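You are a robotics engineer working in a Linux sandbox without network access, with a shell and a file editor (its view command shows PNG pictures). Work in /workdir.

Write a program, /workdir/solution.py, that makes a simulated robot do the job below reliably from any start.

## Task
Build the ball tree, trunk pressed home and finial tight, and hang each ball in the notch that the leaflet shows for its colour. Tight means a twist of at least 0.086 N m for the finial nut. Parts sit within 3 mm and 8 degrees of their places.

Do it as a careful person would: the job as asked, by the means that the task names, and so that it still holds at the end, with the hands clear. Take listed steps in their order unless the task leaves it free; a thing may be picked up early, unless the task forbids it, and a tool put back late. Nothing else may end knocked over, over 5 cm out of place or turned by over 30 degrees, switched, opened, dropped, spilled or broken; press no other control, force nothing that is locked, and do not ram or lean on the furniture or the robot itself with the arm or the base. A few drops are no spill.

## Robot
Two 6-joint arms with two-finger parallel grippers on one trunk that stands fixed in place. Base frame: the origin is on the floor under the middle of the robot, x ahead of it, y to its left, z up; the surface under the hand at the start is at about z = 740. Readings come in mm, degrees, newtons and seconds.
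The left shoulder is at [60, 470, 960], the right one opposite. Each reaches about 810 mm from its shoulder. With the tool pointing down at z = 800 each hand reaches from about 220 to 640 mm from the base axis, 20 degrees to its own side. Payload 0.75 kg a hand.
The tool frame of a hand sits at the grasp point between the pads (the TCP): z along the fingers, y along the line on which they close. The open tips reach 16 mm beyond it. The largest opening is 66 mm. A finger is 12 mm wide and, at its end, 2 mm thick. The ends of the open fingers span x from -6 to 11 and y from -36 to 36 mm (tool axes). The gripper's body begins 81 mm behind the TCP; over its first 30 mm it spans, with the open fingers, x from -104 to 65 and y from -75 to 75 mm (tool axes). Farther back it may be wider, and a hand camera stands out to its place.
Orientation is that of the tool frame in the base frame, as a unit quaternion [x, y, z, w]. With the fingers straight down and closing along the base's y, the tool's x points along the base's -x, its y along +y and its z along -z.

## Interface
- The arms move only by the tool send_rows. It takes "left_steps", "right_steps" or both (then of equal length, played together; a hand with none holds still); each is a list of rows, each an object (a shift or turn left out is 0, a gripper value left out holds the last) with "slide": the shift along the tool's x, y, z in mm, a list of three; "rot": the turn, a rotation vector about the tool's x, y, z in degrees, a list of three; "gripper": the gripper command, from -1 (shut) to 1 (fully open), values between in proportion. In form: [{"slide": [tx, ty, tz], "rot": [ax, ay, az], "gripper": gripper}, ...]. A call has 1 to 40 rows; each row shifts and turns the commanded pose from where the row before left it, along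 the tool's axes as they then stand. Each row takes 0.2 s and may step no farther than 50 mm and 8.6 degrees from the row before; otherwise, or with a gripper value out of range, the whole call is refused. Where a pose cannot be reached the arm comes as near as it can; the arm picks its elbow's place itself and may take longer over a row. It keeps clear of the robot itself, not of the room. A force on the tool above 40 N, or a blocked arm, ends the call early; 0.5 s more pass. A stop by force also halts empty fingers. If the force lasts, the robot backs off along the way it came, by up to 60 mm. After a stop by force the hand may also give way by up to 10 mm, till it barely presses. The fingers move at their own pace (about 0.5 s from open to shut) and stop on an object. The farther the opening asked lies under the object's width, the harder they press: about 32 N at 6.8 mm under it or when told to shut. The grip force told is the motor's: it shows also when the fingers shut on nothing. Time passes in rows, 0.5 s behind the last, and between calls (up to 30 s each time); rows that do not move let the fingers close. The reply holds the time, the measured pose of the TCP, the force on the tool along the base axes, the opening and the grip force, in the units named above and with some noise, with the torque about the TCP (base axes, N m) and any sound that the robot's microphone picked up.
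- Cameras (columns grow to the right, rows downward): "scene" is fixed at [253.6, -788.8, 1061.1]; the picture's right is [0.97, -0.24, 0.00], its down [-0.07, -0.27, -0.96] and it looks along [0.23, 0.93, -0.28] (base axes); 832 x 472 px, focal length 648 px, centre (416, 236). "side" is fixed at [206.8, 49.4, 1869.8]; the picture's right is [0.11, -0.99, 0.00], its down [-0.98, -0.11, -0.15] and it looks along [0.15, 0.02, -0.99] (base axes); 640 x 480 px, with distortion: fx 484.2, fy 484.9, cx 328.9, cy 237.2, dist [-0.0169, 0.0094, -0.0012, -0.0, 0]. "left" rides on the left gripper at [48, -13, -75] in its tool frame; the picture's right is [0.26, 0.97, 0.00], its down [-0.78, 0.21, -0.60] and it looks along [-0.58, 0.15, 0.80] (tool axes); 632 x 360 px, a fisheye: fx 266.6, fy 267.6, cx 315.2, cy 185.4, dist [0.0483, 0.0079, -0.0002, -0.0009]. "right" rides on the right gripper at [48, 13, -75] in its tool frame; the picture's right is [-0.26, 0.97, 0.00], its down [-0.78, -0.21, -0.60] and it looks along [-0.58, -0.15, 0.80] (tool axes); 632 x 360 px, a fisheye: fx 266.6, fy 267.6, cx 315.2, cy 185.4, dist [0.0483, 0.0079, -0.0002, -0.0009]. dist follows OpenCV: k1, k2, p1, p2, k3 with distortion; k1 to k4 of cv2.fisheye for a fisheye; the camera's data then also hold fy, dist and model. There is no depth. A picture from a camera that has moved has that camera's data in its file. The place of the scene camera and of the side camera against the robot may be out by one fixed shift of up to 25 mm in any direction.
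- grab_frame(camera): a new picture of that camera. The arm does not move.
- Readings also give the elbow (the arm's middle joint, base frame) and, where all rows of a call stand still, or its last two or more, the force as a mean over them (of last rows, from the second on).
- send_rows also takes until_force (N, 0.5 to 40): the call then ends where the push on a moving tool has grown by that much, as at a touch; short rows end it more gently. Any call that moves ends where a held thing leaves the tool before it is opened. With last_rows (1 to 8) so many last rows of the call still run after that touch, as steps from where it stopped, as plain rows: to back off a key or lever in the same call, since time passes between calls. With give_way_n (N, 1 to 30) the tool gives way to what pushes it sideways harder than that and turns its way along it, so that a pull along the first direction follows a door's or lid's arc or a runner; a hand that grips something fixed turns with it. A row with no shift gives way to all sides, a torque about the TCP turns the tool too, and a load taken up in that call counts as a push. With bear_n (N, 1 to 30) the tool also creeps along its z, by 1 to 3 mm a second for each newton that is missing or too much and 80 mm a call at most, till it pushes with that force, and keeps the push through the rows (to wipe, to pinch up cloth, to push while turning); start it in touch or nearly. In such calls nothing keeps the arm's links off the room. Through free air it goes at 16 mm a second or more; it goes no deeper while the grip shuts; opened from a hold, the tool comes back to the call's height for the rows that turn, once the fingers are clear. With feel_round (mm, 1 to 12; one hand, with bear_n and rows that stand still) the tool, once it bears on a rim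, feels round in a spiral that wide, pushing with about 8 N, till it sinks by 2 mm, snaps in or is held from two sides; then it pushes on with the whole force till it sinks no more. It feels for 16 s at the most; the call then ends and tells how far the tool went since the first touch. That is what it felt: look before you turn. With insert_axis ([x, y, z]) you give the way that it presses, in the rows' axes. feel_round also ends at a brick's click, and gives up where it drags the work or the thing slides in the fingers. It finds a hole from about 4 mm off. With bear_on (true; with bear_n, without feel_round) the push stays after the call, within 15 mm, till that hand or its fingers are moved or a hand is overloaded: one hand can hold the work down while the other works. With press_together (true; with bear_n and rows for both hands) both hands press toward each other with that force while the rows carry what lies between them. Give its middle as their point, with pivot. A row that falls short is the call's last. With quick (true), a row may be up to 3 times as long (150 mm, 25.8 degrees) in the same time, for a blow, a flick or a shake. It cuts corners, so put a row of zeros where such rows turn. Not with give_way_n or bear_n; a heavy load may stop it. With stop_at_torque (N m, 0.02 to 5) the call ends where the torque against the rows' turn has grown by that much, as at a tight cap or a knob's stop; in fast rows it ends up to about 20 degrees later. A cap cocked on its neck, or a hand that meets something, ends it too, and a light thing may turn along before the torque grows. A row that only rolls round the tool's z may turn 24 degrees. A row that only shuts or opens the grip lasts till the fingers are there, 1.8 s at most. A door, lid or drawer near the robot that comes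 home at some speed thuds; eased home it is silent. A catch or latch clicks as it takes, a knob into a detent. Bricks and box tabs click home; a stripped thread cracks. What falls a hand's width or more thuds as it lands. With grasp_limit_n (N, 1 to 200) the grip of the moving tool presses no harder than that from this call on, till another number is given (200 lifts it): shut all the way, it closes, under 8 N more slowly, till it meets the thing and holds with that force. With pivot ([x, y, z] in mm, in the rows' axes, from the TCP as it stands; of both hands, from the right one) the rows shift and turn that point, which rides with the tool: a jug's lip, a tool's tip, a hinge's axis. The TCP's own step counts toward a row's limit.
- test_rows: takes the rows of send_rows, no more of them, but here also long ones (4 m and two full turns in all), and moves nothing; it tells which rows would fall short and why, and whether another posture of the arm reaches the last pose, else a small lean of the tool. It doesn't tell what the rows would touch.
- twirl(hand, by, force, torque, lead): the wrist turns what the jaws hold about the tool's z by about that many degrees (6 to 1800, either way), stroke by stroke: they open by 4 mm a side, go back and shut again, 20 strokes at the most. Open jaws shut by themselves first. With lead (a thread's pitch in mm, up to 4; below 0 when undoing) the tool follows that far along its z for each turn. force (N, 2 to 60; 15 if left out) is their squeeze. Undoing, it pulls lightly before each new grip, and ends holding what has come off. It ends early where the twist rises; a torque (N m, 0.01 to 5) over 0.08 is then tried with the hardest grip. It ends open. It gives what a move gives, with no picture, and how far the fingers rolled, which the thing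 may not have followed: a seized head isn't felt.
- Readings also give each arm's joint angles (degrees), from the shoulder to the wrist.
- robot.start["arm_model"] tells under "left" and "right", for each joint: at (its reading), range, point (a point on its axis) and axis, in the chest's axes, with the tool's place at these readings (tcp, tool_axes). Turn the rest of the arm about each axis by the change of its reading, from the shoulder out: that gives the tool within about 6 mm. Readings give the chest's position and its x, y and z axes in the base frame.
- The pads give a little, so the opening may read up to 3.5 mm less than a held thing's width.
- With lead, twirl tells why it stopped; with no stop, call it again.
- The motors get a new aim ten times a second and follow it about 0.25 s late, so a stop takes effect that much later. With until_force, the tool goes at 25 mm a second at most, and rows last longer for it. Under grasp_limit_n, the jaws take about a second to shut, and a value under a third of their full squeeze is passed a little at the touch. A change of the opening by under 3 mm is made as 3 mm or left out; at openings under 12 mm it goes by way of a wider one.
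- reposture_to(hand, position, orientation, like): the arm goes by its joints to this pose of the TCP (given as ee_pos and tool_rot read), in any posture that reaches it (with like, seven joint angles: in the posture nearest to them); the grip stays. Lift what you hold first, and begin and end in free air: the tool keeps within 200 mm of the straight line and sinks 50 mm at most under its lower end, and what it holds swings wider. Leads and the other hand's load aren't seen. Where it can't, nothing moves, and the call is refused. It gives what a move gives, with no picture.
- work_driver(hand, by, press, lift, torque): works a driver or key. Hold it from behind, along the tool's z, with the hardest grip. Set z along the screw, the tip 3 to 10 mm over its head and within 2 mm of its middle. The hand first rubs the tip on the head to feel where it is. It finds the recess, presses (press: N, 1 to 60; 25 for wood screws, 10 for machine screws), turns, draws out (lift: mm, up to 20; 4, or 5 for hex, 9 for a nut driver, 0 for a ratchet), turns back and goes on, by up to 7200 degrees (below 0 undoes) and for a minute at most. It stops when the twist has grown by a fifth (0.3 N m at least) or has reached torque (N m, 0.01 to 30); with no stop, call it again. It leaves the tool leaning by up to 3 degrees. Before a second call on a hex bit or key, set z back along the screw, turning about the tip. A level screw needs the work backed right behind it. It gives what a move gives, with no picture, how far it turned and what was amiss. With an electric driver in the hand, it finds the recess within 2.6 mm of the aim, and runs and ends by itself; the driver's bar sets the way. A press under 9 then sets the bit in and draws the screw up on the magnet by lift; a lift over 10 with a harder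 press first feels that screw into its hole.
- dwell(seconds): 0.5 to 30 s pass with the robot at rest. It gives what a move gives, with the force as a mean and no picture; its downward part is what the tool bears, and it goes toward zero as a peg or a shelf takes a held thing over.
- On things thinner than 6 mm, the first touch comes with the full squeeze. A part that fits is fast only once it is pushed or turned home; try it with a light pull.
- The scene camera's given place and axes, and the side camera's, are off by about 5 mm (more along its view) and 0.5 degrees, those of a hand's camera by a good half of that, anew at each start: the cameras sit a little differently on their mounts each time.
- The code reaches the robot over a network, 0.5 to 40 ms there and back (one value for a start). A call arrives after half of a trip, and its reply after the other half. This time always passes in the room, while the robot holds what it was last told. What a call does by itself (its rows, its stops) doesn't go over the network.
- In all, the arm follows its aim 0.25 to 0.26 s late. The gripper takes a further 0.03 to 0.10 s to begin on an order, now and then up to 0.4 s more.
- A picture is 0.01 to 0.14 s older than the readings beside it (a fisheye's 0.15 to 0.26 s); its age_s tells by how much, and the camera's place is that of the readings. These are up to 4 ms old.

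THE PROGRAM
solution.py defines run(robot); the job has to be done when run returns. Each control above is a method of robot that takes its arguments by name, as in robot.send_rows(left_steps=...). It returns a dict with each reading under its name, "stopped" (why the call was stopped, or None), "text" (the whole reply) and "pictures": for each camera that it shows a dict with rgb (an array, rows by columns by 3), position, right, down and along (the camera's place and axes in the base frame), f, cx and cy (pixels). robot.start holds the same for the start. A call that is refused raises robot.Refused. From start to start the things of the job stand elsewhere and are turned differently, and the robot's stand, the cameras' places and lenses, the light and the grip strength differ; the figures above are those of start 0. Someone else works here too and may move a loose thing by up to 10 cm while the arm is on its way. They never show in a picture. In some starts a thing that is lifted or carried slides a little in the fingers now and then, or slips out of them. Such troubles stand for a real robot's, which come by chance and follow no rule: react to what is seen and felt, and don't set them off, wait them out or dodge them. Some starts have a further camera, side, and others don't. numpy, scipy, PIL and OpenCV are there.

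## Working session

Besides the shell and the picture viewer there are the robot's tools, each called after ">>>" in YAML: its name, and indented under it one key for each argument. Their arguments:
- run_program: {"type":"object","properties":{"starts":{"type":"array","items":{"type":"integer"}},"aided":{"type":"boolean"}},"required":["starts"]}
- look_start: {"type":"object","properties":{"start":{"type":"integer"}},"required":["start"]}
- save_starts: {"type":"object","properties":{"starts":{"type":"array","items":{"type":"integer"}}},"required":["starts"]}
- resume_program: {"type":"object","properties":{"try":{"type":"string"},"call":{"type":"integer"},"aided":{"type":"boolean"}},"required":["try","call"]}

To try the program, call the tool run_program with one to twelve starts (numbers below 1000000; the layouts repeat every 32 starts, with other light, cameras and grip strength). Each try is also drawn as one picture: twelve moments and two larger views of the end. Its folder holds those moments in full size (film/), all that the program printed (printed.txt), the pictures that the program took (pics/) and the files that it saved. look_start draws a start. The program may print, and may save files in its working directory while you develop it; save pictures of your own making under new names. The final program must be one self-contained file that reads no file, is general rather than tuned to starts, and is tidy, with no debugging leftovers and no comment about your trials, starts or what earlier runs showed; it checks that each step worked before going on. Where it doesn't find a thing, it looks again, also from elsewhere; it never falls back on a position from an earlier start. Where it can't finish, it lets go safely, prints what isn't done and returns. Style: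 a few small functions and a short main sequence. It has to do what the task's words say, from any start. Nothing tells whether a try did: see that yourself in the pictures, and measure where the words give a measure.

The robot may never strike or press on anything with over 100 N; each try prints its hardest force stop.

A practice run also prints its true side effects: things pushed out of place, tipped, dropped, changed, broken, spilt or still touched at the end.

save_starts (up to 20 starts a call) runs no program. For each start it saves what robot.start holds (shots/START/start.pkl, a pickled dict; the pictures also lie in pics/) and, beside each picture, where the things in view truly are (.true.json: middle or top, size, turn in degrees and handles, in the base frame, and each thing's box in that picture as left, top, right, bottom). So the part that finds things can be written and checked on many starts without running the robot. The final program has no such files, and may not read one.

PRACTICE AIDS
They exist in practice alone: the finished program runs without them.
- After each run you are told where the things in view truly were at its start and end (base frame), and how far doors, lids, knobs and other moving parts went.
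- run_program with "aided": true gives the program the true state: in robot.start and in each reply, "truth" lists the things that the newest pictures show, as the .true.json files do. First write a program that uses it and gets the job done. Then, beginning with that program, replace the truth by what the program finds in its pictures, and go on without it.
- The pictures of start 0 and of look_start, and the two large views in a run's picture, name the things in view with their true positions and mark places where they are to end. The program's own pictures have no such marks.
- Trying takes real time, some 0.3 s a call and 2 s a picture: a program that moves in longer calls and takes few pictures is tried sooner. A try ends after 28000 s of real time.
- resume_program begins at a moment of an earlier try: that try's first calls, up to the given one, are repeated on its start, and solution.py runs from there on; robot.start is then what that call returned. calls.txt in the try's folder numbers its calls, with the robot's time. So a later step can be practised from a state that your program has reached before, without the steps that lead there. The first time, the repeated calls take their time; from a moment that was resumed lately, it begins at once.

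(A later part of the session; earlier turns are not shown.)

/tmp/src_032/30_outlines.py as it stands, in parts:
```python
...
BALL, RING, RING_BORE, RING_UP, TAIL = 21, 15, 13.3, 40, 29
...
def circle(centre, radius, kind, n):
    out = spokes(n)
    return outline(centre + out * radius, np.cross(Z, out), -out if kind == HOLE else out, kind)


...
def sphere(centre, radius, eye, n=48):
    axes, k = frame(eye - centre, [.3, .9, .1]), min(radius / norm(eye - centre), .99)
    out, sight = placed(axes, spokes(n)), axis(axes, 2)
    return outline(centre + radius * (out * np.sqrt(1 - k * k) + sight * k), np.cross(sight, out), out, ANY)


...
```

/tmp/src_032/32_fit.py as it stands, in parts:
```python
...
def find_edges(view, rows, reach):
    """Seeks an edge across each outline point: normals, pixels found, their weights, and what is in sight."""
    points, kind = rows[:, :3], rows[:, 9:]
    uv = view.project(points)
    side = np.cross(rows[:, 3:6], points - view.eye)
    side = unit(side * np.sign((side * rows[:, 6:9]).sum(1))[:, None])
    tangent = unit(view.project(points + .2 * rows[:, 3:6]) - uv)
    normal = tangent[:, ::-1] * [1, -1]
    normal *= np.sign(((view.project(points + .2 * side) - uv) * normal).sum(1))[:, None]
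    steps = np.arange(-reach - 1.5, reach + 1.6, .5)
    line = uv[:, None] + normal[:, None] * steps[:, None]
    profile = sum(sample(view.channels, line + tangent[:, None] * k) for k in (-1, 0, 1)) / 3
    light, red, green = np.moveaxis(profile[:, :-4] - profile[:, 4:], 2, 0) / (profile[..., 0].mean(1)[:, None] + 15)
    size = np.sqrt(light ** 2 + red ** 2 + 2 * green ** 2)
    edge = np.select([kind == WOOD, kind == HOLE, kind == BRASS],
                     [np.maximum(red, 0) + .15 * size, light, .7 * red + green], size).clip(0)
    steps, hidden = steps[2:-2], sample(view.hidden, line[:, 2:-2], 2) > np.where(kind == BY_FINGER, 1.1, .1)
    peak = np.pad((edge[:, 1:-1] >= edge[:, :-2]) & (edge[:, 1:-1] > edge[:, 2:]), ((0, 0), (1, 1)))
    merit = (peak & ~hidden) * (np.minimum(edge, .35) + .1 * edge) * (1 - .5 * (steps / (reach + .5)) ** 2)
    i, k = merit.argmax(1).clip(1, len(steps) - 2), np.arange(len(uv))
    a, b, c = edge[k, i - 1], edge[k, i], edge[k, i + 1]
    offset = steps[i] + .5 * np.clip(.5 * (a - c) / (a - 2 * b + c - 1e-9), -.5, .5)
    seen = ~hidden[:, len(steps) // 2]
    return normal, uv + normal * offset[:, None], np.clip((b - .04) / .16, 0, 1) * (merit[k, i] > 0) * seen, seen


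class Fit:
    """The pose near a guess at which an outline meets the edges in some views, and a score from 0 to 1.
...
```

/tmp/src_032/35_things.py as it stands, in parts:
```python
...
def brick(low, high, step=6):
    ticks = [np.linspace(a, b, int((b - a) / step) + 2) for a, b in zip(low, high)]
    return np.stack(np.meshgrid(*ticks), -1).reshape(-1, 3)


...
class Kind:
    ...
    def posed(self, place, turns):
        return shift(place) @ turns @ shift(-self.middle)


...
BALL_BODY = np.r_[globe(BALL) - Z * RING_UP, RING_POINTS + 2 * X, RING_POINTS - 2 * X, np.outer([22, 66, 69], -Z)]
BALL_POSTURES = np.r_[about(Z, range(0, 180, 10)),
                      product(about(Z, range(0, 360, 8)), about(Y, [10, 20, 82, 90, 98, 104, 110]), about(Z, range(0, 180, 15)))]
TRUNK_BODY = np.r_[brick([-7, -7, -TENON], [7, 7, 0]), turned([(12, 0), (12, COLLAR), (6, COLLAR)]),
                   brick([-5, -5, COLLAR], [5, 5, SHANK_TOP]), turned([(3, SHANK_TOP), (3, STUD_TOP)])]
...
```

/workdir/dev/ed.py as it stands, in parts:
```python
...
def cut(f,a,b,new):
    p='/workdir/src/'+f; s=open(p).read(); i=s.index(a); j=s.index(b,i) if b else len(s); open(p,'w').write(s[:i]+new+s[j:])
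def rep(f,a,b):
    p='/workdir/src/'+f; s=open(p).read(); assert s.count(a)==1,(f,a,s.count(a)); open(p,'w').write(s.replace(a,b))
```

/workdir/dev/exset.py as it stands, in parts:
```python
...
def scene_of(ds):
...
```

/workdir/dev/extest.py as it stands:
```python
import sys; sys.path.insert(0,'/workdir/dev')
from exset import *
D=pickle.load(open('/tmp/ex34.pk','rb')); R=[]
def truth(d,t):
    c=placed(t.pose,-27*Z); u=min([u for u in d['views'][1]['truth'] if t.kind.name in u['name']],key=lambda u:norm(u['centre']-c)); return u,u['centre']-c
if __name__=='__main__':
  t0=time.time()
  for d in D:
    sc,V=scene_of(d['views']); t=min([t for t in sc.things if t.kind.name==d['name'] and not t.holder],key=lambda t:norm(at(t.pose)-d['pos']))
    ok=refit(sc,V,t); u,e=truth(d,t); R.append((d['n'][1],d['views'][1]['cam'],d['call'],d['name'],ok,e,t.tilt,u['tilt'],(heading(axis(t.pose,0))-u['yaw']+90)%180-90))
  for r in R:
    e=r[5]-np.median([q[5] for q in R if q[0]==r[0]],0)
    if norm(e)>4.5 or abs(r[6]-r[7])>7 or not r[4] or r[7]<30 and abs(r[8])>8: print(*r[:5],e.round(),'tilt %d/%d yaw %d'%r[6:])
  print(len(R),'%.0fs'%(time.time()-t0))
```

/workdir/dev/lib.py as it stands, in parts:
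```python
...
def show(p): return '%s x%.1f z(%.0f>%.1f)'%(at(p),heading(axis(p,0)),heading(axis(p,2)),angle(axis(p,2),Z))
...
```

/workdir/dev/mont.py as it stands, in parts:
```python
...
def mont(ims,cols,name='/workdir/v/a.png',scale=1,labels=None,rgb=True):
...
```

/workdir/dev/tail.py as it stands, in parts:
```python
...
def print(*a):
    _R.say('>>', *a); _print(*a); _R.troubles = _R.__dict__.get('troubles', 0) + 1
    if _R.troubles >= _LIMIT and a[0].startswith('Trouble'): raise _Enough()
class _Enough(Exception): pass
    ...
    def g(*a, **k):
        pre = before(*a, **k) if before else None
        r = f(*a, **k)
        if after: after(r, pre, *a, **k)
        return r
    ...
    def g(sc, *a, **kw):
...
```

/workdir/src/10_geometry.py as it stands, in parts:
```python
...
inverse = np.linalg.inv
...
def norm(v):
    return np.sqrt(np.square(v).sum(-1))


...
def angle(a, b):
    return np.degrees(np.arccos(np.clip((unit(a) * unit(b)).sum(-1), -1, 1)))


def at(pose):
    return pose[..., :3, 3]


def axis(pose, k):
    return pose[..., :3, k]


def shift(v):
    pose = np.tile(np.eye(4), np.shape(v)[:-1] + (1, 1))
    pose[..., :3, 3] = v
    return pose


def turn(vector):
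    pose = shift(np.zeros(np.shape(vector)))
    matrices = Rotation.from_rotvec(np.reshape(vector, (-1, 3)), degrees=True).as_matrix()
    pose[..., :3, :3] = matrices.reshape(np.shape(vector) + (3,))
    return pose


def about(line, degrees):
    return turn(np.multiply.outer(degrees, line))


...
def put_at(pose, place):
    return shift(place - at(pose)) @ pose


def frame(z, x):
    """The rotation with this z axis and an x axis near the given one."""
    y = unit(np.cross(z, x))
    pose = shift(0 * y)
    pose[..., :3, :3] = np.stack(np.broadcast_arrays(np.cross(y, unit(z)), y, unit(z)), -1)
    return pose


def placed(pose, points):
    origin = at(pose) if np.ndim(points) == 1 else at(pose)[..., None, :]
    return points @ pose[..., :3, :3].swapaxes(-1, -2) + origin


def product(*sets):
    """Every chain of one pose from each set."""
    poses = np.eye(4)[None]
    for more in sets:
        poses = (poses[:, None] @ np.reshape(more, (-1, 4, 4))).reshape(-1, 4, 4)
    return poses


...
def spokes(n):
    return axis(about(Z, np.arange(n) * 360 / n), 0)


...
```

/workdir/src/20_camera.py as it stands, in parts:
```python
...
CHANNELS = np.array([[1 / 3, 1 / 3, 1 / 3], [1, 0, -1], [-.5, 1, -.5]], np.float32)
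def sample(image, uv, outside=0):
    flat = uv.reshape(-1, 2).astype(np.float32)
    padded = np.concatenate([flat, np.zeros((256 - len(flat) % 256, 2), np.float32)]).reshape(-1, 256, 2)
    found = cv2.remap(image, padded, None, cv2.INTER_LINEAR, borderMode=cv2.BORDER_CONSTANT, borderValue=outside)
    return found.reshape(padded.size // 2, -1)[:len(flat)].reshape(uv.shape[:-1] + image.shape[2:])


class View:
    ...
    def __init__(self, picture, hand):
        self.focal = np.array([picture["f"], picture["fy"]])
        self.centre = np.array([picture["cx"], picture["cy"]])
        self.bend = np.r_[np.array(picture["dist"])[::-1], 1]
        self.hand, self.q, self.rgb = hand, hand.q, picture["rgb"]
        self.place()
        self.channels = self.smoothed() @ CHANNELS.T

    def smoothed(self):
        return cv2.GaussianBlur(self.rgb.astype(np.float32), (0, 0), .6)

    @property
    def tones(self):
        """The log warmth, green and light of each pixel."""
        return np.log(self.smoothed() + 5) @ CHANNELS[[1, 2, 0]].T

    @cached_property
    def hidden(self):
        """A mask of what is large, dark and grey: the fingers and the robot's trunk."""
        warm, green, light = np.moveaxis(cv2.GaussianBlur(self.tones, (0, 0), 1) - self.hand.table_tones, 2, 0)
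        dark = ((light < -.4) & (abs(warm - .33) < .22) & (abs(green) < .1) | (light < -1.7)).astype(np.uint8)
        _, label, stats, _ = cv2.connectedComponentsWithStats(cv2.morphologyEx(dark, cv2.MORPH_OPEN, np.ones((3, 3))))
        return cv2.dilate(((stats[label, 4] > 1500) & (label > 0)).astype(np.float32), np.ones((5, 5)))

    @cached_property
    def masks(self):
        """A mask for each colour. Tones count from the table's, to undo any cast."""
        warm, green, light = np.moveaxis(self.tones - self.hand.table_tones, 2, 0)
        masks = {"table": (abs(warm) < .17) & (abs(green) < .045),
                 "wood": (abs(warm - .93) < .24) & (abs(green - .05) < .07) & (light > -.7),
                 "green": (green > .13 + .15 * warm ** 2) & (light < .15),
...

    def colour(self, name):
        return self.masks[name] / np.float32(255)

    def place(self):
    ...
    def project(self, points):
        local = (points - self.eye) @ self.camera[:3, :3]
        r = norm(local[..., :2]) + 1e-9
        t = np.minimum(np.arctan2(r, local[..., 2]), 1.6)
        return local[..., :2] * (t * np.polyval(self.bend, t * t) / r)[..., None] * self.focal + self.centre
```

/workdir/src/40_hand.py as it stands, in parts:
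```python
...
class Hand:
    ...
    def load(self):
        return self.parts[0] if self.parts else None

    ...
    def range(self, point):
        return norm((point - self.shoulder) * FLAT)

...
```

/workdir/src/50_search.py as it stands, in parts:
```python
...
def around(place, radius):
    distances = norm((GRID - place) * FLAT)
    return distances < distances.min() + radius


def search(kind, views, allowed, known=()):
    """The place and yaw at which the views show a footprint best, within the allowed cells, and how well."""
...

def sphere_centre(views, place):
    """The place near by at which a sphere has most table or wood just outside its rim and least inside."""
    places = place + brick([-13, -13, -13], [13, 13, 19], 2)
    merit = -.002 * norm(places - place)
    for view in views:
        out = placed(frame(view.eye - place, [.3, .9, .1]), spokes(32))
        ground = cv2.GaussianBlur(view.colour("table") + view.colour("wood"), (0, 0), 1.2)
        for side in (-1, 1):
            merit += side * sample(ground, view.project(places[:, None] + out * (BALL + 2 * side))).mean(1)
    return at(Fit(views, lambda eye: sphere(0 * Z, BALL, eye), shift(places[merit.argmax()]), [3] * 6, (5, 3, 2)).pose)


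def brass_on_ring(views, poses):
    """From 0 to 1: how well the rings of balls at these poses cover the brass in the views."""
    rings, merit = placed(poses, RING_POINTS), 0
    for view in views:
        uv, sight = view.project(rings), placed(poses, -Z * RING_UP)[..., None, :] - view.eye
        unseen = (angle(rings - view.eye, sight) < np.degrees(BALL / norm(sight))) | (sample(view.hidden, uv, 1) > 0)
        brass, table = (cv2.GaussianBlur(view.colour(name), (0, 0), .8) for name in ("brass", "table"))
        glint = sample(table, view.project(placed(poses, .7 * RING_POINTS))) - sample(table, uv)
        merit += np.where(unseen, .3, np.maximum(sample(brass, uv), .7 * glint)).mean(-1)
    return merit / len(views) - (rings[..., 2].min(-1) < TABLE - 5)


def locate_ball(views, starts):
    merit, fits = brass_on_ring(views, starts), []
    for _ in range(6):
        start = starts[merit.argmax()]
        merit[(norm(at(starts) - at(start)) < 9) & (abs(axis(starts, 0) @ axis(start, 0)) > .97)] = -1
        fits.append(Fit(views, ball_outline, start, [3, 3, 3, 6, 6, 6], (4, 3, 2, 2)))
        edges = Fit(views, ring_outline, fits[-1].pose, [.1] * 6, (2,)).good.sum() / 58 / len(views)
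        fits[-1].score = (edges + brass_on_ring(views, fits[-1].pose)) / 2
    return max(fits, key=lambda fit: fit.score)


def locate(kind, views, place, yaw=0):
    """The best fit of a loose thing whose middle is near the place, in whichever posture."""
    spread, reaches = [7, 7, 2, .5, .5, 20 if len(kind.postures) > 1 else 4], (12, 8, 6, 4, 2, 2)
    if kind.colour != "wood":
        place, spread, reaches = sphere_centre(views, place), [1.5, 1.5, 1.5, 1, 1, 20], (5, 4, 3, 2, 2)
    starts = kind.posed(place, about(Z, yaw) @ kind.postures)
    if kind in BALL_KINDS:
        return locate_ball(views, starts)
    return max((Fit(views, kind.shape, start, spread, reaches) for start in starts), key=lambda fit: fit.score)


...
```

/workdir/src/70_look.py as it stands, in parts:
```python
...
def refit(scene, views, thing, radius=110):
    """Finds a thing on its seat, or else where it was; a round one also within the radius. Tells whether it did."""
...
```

```bash
cd /workdir; cat > dev/exshow.py <<'E'
import sys; sys.path.insert(0,'/workdir/dev')
from extest import *
def ov(v,shape,pose,centre,half=50,size=300,masks=None):
    c=v.project(centre); x0,y0=np.clip(c-half,0,[632-2*half,360-2*half]).astype(int); s=size/2/half
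    src=v.rgb if masks is None else np.dstack([v.masks[m] for m in masks])
    im=cv2.resize(src[y0:y0+2*half,x0:x0+2*half],(size,size),interpolation=cv2.INTER_CUBIC)
    if shape:
      uv=v.project(placed(pose,shape(placed(inverse(pose),v.eye))[:,:3])); g=Fit([v],shape,pose,[.01]*6,(2,))
      for u,gd in zip(uv,g.good): cv2.circle(im,tuple(np.round((u-[x0,y0]+.5)*s).astype(int).tolist()),1,(0,255,0) if gd>.5 else (255,0,255),-1)
    return im
if __name__=='__main__':
  ims=[];lab=[]
  for s,c in eval(sys.argv[1]):
    d=[d for d in D if d['n'][1]==s and d['call']==c][0]; sc,V=scene_of(d['views']); t=min([t for t in sc.things if t.kind.name==d['name'] and not t.holder],key=lambda t:norm(at(t.pose)-d['pos'])); refit(sc,V,t)
    for v in V: m=placed(t.pose,-28*Z); ims+=[ov(v,ball_outline,t.pose,m,65),ov(v,None,t.pose,m,65,masks=('wood',t.kind.colour,'table'))][:1+(v is V[0])]; 
    lab+=['%d/%d %.0fdeg'%(s,c,angle(V[0].eye-t.middle,V[1].eye-t.middle)),'','']
  mont(ims,6,labels=lab)
E
python3 dev/exshow.py "[(13,1460),(13,1470),(17,1152),(17,1256),(1,1179),(17,1612),(17,1319),(1,1583)]"
```

```text
(no output)
```

View /workdir/v/a.png

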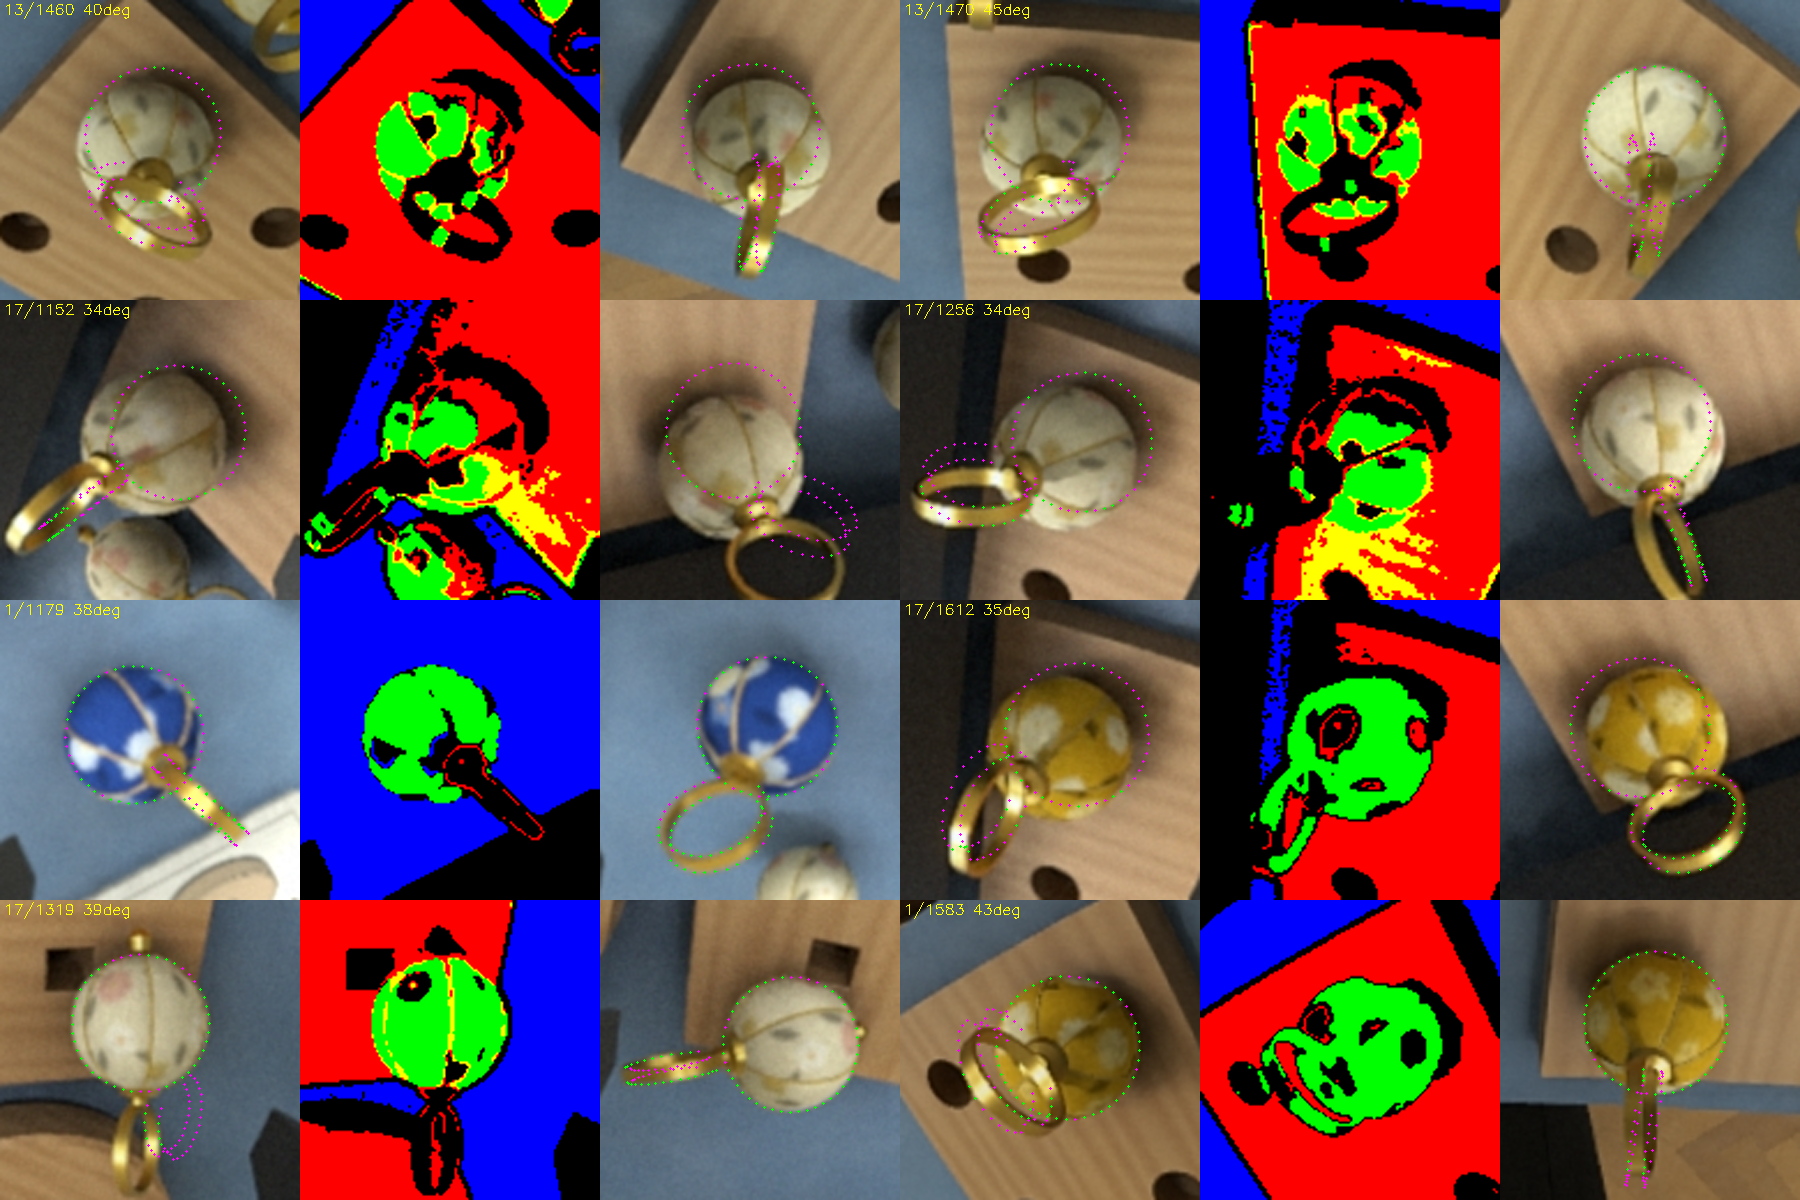

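```bash
cd /workdir; cat > /tmp/a.py <<'E'
import sys; sys.path.insert(0,'/workdir/dev')
from extest import *
def merits(views,place,colour):
    places = place + brick([-13, -13, -13], [13, 13, 19], 1.8); M=collections.defaultdict(float)
    for view in views:
        out = placed(frame(view.eye - place, [.3, .9, .1]), spokes(32))
        ground = cv2.GaussianBlur(view.colour("table") + view.colour("wood"), (0, 0), 1.2); own=cv2.GaussianBlur(view.colour(colour), (0, 0), 1.2)
        U={s:view.project(places[:, None] + out * (BALL + s)) for s in (-2,2,-.9,.9)}
        M['g']+=(sample(ground,U[2])-sample(ground,U[-2])).mean(1); M['o']+=(sample(own,U[-2])-sample(own,U[2])).mean(1)
        T=view.tones; d=sample(T,U[.9])-sample(T,U[-.9]); w=sample(T,U[2])-sample(T,U[-2])
        M['c']+=np.minimum(norm(d*[1,2,0]),.2).mean(1)/.2; M['l']+=np.minimum(abs(d[...,2]),.25).mean(1)/.25
        M['s']+=np.minimum(norm((d-.45*w)*[1,2,.6]),.1).mean(1)/.1
    return places,dict(M)
out=[]
for d in D:
    sc,V=scene_of(d['views']); t=min([t for t in sc.things if t.kind.name==d['name'] and not t.holder],key=lambda t:norm(at(t.pose)-d['pos']))
    others = [o for o in sc.things if o is not t and o.kind is t.kind]; place=search(t.kind,V,around(t.middle,110),others)[0]
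    refit(sc,V,t); u,e=truth(d,t); out.append((d['n'][1],d['call'],d['name'],t.middle,e,place,*merits(V,place,t.kind.colour)))
pickle.dump(out,open('/tmp/merits.pk','wb'))
E
time python3 /tmp/a.py; cat > /tmp/b.py <<'E'
import pickle,numpy as np
O=pickle.load(open('/tmp/merits.pk','rb')); norm=lambda v:np.linalg.norm(v,axis=-1)
BAD={(13,1460),(13,1470),(17,1152),(17,1256),(17,1612)}
def ev(w,show=False):
    E=[];Mg=[]
    for s,c,name,mid,e,place,P,M in O:
        true=mid+(e-np.median([o[4] for o in O if o[0]==s],0) if (s,c) in BAD else 0)
        m=sum(w.get(k,0)*M[k] for k in M)-.002*norm(P-place); dd=norm(P-true); E.append(dd[m.argmax()]); Mg.append((m[dd<3.5].max(initial=-9)-m[dd>6].max())/sum(w.values()))
        if show and E[-1]>3.5: print('  ',s,c,name,(P[m.argmax()]-true).round(),(true-place).round())
    print(w,'bad',sum(np.array(E)>4),'mean %.2f'%np.mean(E),'margins',np.sort(Mg)[[0,1,2,3,5,8,12]].round(2))
for w in [dict(g=1),dict(o=1),dict(c=1),dict(l=1),dict(s=1),dict(g=1,o=1),dict(c=1,s=1),dict(c=1,o=.5,s=1),dict(g=.3,o=.3,c=1,s=1),dict(g=.3,o=.3,c=1),dict(o=.4,c=1),dict(o=.4,s=1),dict(o=.4,c=1,l=.3),dict(g=.2,o=.5,s=1)]: ev(w)
ev(dict(c=1,o=.5,s=1),1)
E
python3 /tmp/b.py
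```

```text
{'g': 1} bad 8 mean 2.06 margins [-9.41 -0.21 -0.12 -0.11 -0.04  0.1   0.15]
{'o': 1} bad 2 mean 1.60 margins [-9.55  0.05  0.06  0.1   0.14  0.16  0.21]
{'c': 1} bad 2 mean 1.73 margins [-10.18   0.05   0.09   0.09   0.1    0.11   0.13]
{'l': 1} bad 5 mean 1.73 margins [-1.03e+01 -9.00e-02 -8.00e-02 -4.00e-02  1.00e-02  5.00e-02  7.00e-02]
{'s': 1} bad 10 mean 1.92 margins [-1.043e+01  1.000e-02  3.000e-02  4.000e-02  4.000e-02  4.000e-02
  5.000e-02]
{'g': 1, 'o': 1} bad 3 mean 1.66 margins [-4.91 -0.1   0.04  0.1   0.15  0.17  0.2 ]
{'c': 1, 's': 1} bad 1 mean 1.44 margins [-5.78  0.04  0.04  0.05  0.07  0.09  0.11]
{'c': 1, 'o': 0.5, 's': 1} bad 1 mean 1.35 margins [-4.74  0.12  0.12  0.12  0.14  0.15  0.17]
{'g': 0.3, 'o': 0.3, 'c': 1, 's': 1} bad 1 mean 1.39 margins [-4.53  0.1   0.11  0.12  0.14  0.15  0.16]
{'g': 0.3, 'o': 0.3, 'c': 1} bad 1 mean 1.64 margins [-6.48  0.13  0.13  0.15  0.18  0.19  0.2 ]
{'o': 0.4, 'c': 1} bad 1 mean 1.54 margins [-7.43  0.13  0.13  0.14  0.16  0.18  0.19]
{'o': 0.4, 's': 1} bad 2 mean 1.30 margins [-7.6   0.07  0.09  0.12  0.12  0.14  0.14]
{'o': 0.4, 'c': 1, 'l': 0.3} bad 1 mean 1.37 margins [-6.34  0.14  0.15  0.15  0.16  0.17  0.2 ]
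{'g': 0.2, 'o': 0.5, 's': 1} bad 2 mean 1.31 margins [-6.31  0.09  0.12  0.12  0.13  0.14  0.16]
   0 1429 red ball [-2.  1.  3.] [-2.  4. 13.]
   17 1152 cream ball [-1. -5. -1.] [ 4. 18.  9.]
{'c': 1, 'o': 0.5, 's': 1} bad 1 mean 1.35 margins [-4.74  0.12  0.12  0.12  0.14  0.15  0.17]
real	1m17.063s
user	1m14.362s
sys	0m5.242s
```

```bash
cd /workdir; cp -r src /tmp/src_034; cat dev/ed.py; python3 - <<'E'
import sys; sys.path.insert(0,'/workdir/dev')
from ed import *
cut('50_search.py','def sphere_centre(views, place):','def brass_on_ring','''def sphere_centre(views, colour, place):
    """The place near by at which a sphere's rim lies on the sharpest change of tone, with the colour inside it."""
    places = place + brick([-18, -18, -13], [18, 18, 23], 1.8)
    merit = -.002 * norm(places - place)
    for view in views:
        out = placed(frame(view.eye - place, [.3, .9, .1]), spokes(32))
        tones = np.dstack([view.tones, cv2.GaussianBlur(view.colour(colour), (0, 0), 1.2)])
        inside, outside = (sample(tones, view.project(places[:, None] + out * (BALL + side))) for side in (-1, 1))
        step = inside - outside
        merit += (np.minimum(norm(step[..., :3] * [5, 10, 1.5]), 1) + .6 * step[..., 3]).mean(1)
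    return at(Fit(views, lambda eye: sphere(0 * Z, BALL, eye), shift(places[merit.argmax()]), [2] * 6, (3, 2)).pose)


''')
rep('50_search.py','sphere_centre(views, place), [1.5','sphere_centre(views, kind.colour, place), [1.5')
rep('35_things.py','''BALL_POSTURES = np.r_[about(Z, range(0, 180, 10)),
                      product(about(Z, range(0, 360, 8)), about(Y, [10, 20, 82, 90, 98, 104, 110]), about(Z, range(0, 180, 15)))]
''','''BALL_TILTS = about(Y, [10, 20, 32, 45, 58, 70, 82, 90, 98, 104, 110])
BALL_POSTURES = np.r_[about(Z, range(0, 180, 10)), product(about(Z, range(0, 360, 8)), BALL_TILTS, about(Z, range(0, 180, 15)))]
''')
E
python3 dev/extest.py; head -40 dev/percep.py
```

```text
import sys,re; sys.path.insert(0,'/workdir/dev')
from edit import sub
def cut(f,a,b,new):
    p='/workdir/src/'+f; s=open(p).read(); i=s.index(a); j=s.index(b,i) if b else len(s); open(p,'w').write(s[:i]+new+s[j:])
def rep(f,a,b):
    p='/workdir/src/'+f; s=open(p).read(); assert s.count(a)==1,(f,a,s.count(a)); open(p,'w').write(s.replace(a,b))
0 left 1788 cream ball True [-1.  0. -2.] tilt 18/16 yaw 17
1 right 954 red ball True [-2.  0.  4.] tilt 0/0 yaw 0
1 left 1111 red ball True [-1.  1.  0.] tilt 8/5 yaw -17
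1 right 1179 blue ball True [-2. -1.  7.] tilt 0/0 yaw -2
1 left 1583 yellow ball True [ 2.  2. -0.] tilt 19/18 yaw -14
23 left 1442 cream ball True [-1. -0.  1.] tilt 9/13 yaw -9
103 72s
import sys; sys.path.insert(0,'/workdir/dev')
from lib import *
ims=[]
for n in LOGS[int(sys.argv[1])::2]:
    V,S,T=logged_survey(n); t0=time.time(); H=[S[0].hand,S[-1].hand]
    for h in H: h.errors=np.zeros(15)
    for v in V: v.place()
    sc=Scene(H,S); K=sc.things
    for v in V: v.place()
    d=np.array([t.middle-min([u for u in T if u.kind is t.kind],key=lambda u:norm(u.middle-t.middle)).middle for t in K if 'ball' not in t.kind.name])
    print(n[1],'miss %.2f'%sc.miss,d.mean(0),abs(d-d.mean(0)).max(0),'%.0fs'%(time.time()-t0))
    C=[v for v in V if v.tag not in('survey','cal')]; out=''; i=0
    while i<len(C):
        m=2 if 'ball' in C[i].tag or C[i].tag=='finial' else 1; vs=C[i:i+m]; i+=m; v=vs[0]
        t=min([t for t in K if t.kind.name==v.tag],key=lambda t:norm(v.project(t.middle)-[315,120]))
        if t.kind is TRUNK: f=Fit(vs,trunk_outline,t.pose,[4,4,1,1,1,1])
        else: f=locate(t.kind,vs,t.middle,heading(axis(t.pose,0)) if t.kind is ARM else 0)
        tr=min([t2 for t2 in TRUTH0[str(n[1])] if v.tag in t2['name']],key=lambda a:norm(np.array(a['centre'])-t.middle))
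        dy=(heading(axis(f.pose,2 if t.kind is NUT else 0))-tr['yaw']+45)%90-45; dt=angle(axis(f.pose,2),Z)-tr['tilt']
        bad=abs(dt)>3 or abs(dy)>4 and tr['tilt']<5 or f.score<t.kind.mark+.05
        out+=' %s%d'%(v.tag[:2],f.score*100)+('(t%d%+d y%d)'%(tr['tilt'],dt,dy) if bad else '')
        if bad and t.kind is not ARM and t.kind is not TRUNK: ims+=[overlay(v,[(t.kind.shape,f.pose)],2,8) for v in vs]
    print('  ',out)
pickle.dump(ims,open('/tmp/ims%s.pk'%sys.argv[1],'wb'))
```

```bash
cd /workdir; python3 dev/exshow.py "[(1,1111),(0,1788),(1,1583),(23,1442)]"; grep -A4 "^\[1111" runs/034_start1/out.txt | cut -c1-150
```

```text
[1111 1698s]    locate red ball 0.40 [371.  -18.2 817.3] x148 z(10>8)
[1111 1698s]    share 0.71
[1111 1698s]   examined red ball true-2-0+0 y-15 t5
[1111 1698s]  PICK red ball left RING_GRIPS cost25 lean13>21 to arm [523.5 485.4 858.4] x51 z(22>0)
[1114 1704s]    sight red ball 0.54/1.0 0.53/1.0 [-0.2  2.7 -3.2] 5.6deg 
[1121 1712s]    creep [ 0.4  0.6 -0.6] n6 [-4.7  7.1  0.5] 
[1129 1721s]    load 0.41 max0.44/71 [ 1.1 -0.5 -1.5] 0.3deg w29.1 true-1-1+2 y-14 t9
[1129 1721s]   picked true-1-1+2 y-14 t9
```

View /workdir/v/a.png

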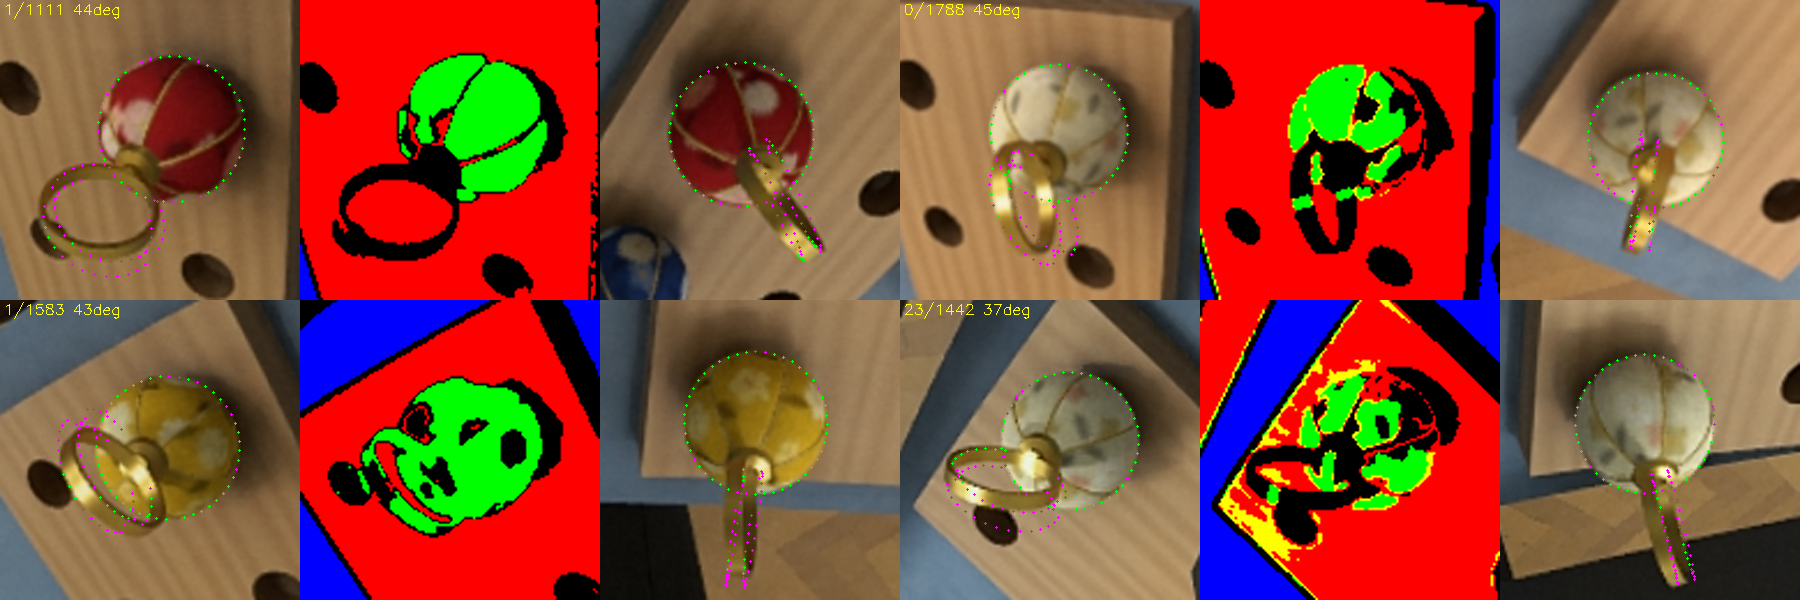

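```bash
cd /workdir; cat > /tmp/a.py <<'E'
import sys; sys.path.insert(0,'/workdir/dev')
from exshow import *
ims=[]
for s,c in [(1,1111),(0,1788),(1,1583),(23,1442)]:
    d=[d for d in D if d['n'][1]==s and d['call']==c][0]; sc,V=scene_of(d['views']); t=min([t for t in sc.things if t.kind.name==d['name'] and not t.holder],key=lambda t:norm(at(t.pose)-d['pos'])); refit(sc,V,t)
    P=t.kind.posed(t.middle,put_at(t.pose,0*Z)@turn(brick([-12,-12,-24],[12,12,24],2.1))); m=brass_on_ring(V,P); p=P[m.argmax()]; print(m.max(),brass_on_ring(V,t.pose),show(p),show(t.pose))
    for v in V:
        mm=placed(t.pose,-10*Z); ims.append(ov(v,ball_outline,p,mm,50)); ims.append(ov(v,ball_outline,p,mm,50,masks=('brass',)*3))
mont(ims,4)
E
python3 /tmp/a.py
```

```text
0.77187884 0.63291675 [369.1 -19.7 815.9] x167.8 z(0>5.6) [370.9 -19.  815.7] x147.7 z(8>8.3)
0.6177239 0.5156159 [368.1 -58.8 817.5] x110.7 z(88>16.3) [368.8 -57.1 816.9] x122.7 z(85>19.0)
0.76002246 0.6201058 [290.3 -12.9 814.4] x-72.1 z(124>17.3) [287.6 -13.5 814. ] x-86.0 z(136>19.2)
0.75670975 0.67355937 [247.4 -95.6 814.6] x-63.8 z(119>14.1) [249.7 -97.7 815.2] x-73.3 z(111>10.0)
```

View /workdir/v/a.png

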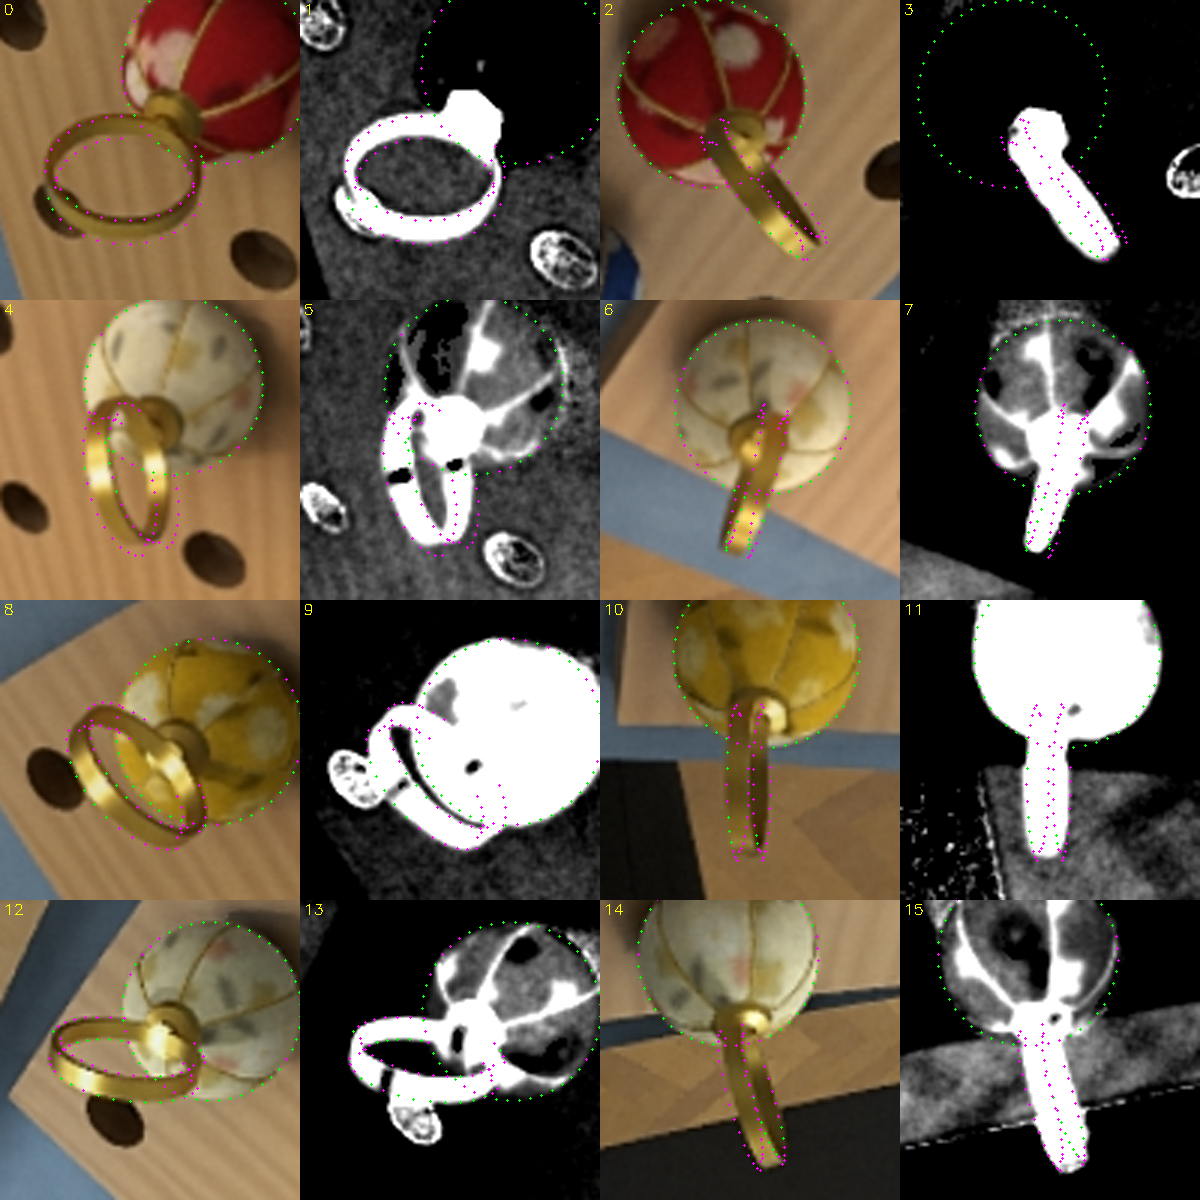

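```bash
cd /workdir; python3 - <<'E'
import sys; sys.path.insert(0,'/workdir/dev')
from ed import *
rep('20_camera.py','''        self.place()
        self.channels = self.smoothed() @ CHANNELS.T
''','''        self.place()
''')
rep('20_camera.py','''    @property
    def tones(self):''','''    @cached_property
    def channels(self):
        """The light, redness, greenness and likeness to brass of each pixel."""
        return np.dstack([self.smoothed() @ CHANNELS.T, self.colour("brass", .8)])

    @property
    def tones(self):''')
rep('20_camera.py','''    def colour(self, name):
        return self.masks[name] / np.float32(255)
''','''    def colour(self, name, blur=.1):
        return cv2.GaussianBlur(self.masks[name] / np.float32(255), (0, 0), blur)
''')
rep('32_fit.py','''    light, red, green = np.moveaxis(profile[:, :-4] - profile[:, 4:], 2, 0) / (profile[..., 0].mean(1)[:, None] + 15)
''','''    fall = np.moveaxis(profile[:, :-4] - profile[:, 4:], 2, 0)
    light, red, green = fall[:3] / (profile[..., 0].mean(1)[:, None] + 15)
''')
rep('32_fit.py','''[np.maximum(red, 0) + .15 * size, light, .7 * red + green], size).clip(0)''','''[np.maximum(red, 0) + .15 * size, light, np.maximum(.7 * red + green, .4 * fall[3])], size).clip(0)''')
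rep('50_search.py','cv2.GaussianBlur(view.colour(colour), (0, 0), 1.2)','view.colour(colour, 1.2)')
rep('50_search.py','''brass, table = (cv2.GaussianBlur(view.colour(name), (0, 0), .8) for name in ("brass", "table"))''','''brass, table = view.colour("brass", .8), view.colour("table", .8)''')
cut('50_search.py','def locate_ball(views, starts):','def locate(kind','''WOBBLES = product(shift(-Z * RING_UP), turn(brick([-6, -6, -12], [6, 6, 12], 3.1)), shift(Z * RING_UP))


def locate_ball(views, starts):
    """The best fit of a ball near one of these poses. A few unlike ones that have brass on the ring are followed up."""
    merit, fits = brass_on_ring(views, starts), []
    for _ in range(4):
        start = starts[merit.argmax()]
        merit[(norm(at(starts) - at(start)) < 9) & (abs(axis(starts, 0) @ axis(start, 0)) > .96)] = -1
        start = start @ WOBBLES[brass_on_ring(views, start @ WOBBLES).argmax()]
        fits.append(Fit(views, ball_outline, start, [2, 2, 2, 4, 4, 4], (4, 3, 2, 2)))
        edges = Fit(views, ring_outline, fits[-1].pose, [.1] * 6, (2,)).good.sum() / 58 / len(views)
        fits[-1].score = (edges + brass_on_ring(views, fits[-1].pose)) / 2
    return max(fits, key=lambda fit: fit.score)


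''')
E
sed -i 's/norm(e)>4.5 or abs(r\[6\]-r\[7\])>7 or not r\[4\] or r\[7\]<30 and abs(r\[8\])>8/norm(e)>4 or abs(r[6]-r[7])>4 or not r[4] or r[7]<30 and abs(r[8])>5/' dev/extest.py; python3 dev/extest.py
```

```text
0 left 1788 cream ball True [-0.  1. -2.] tilt 16/16 yaw 6
1 right 954 red ball True [-2.  0.  4.] tilt 0/0 yaw -3
1 right 1179 blue ball True [-2. -1.  7.] tilt 0/0 yaw -2
1 left 1307 cream ball True [ 4. -0. -0.] tilt 0/0 yaw 0
1 right 1419 yellow ball True [-2. -1. -3.] tilt 83/84 yaw -16
5 left 1316 cream ball True [ 1. -1. -1.] tilt 3/3 yaw 5
103 70s
```

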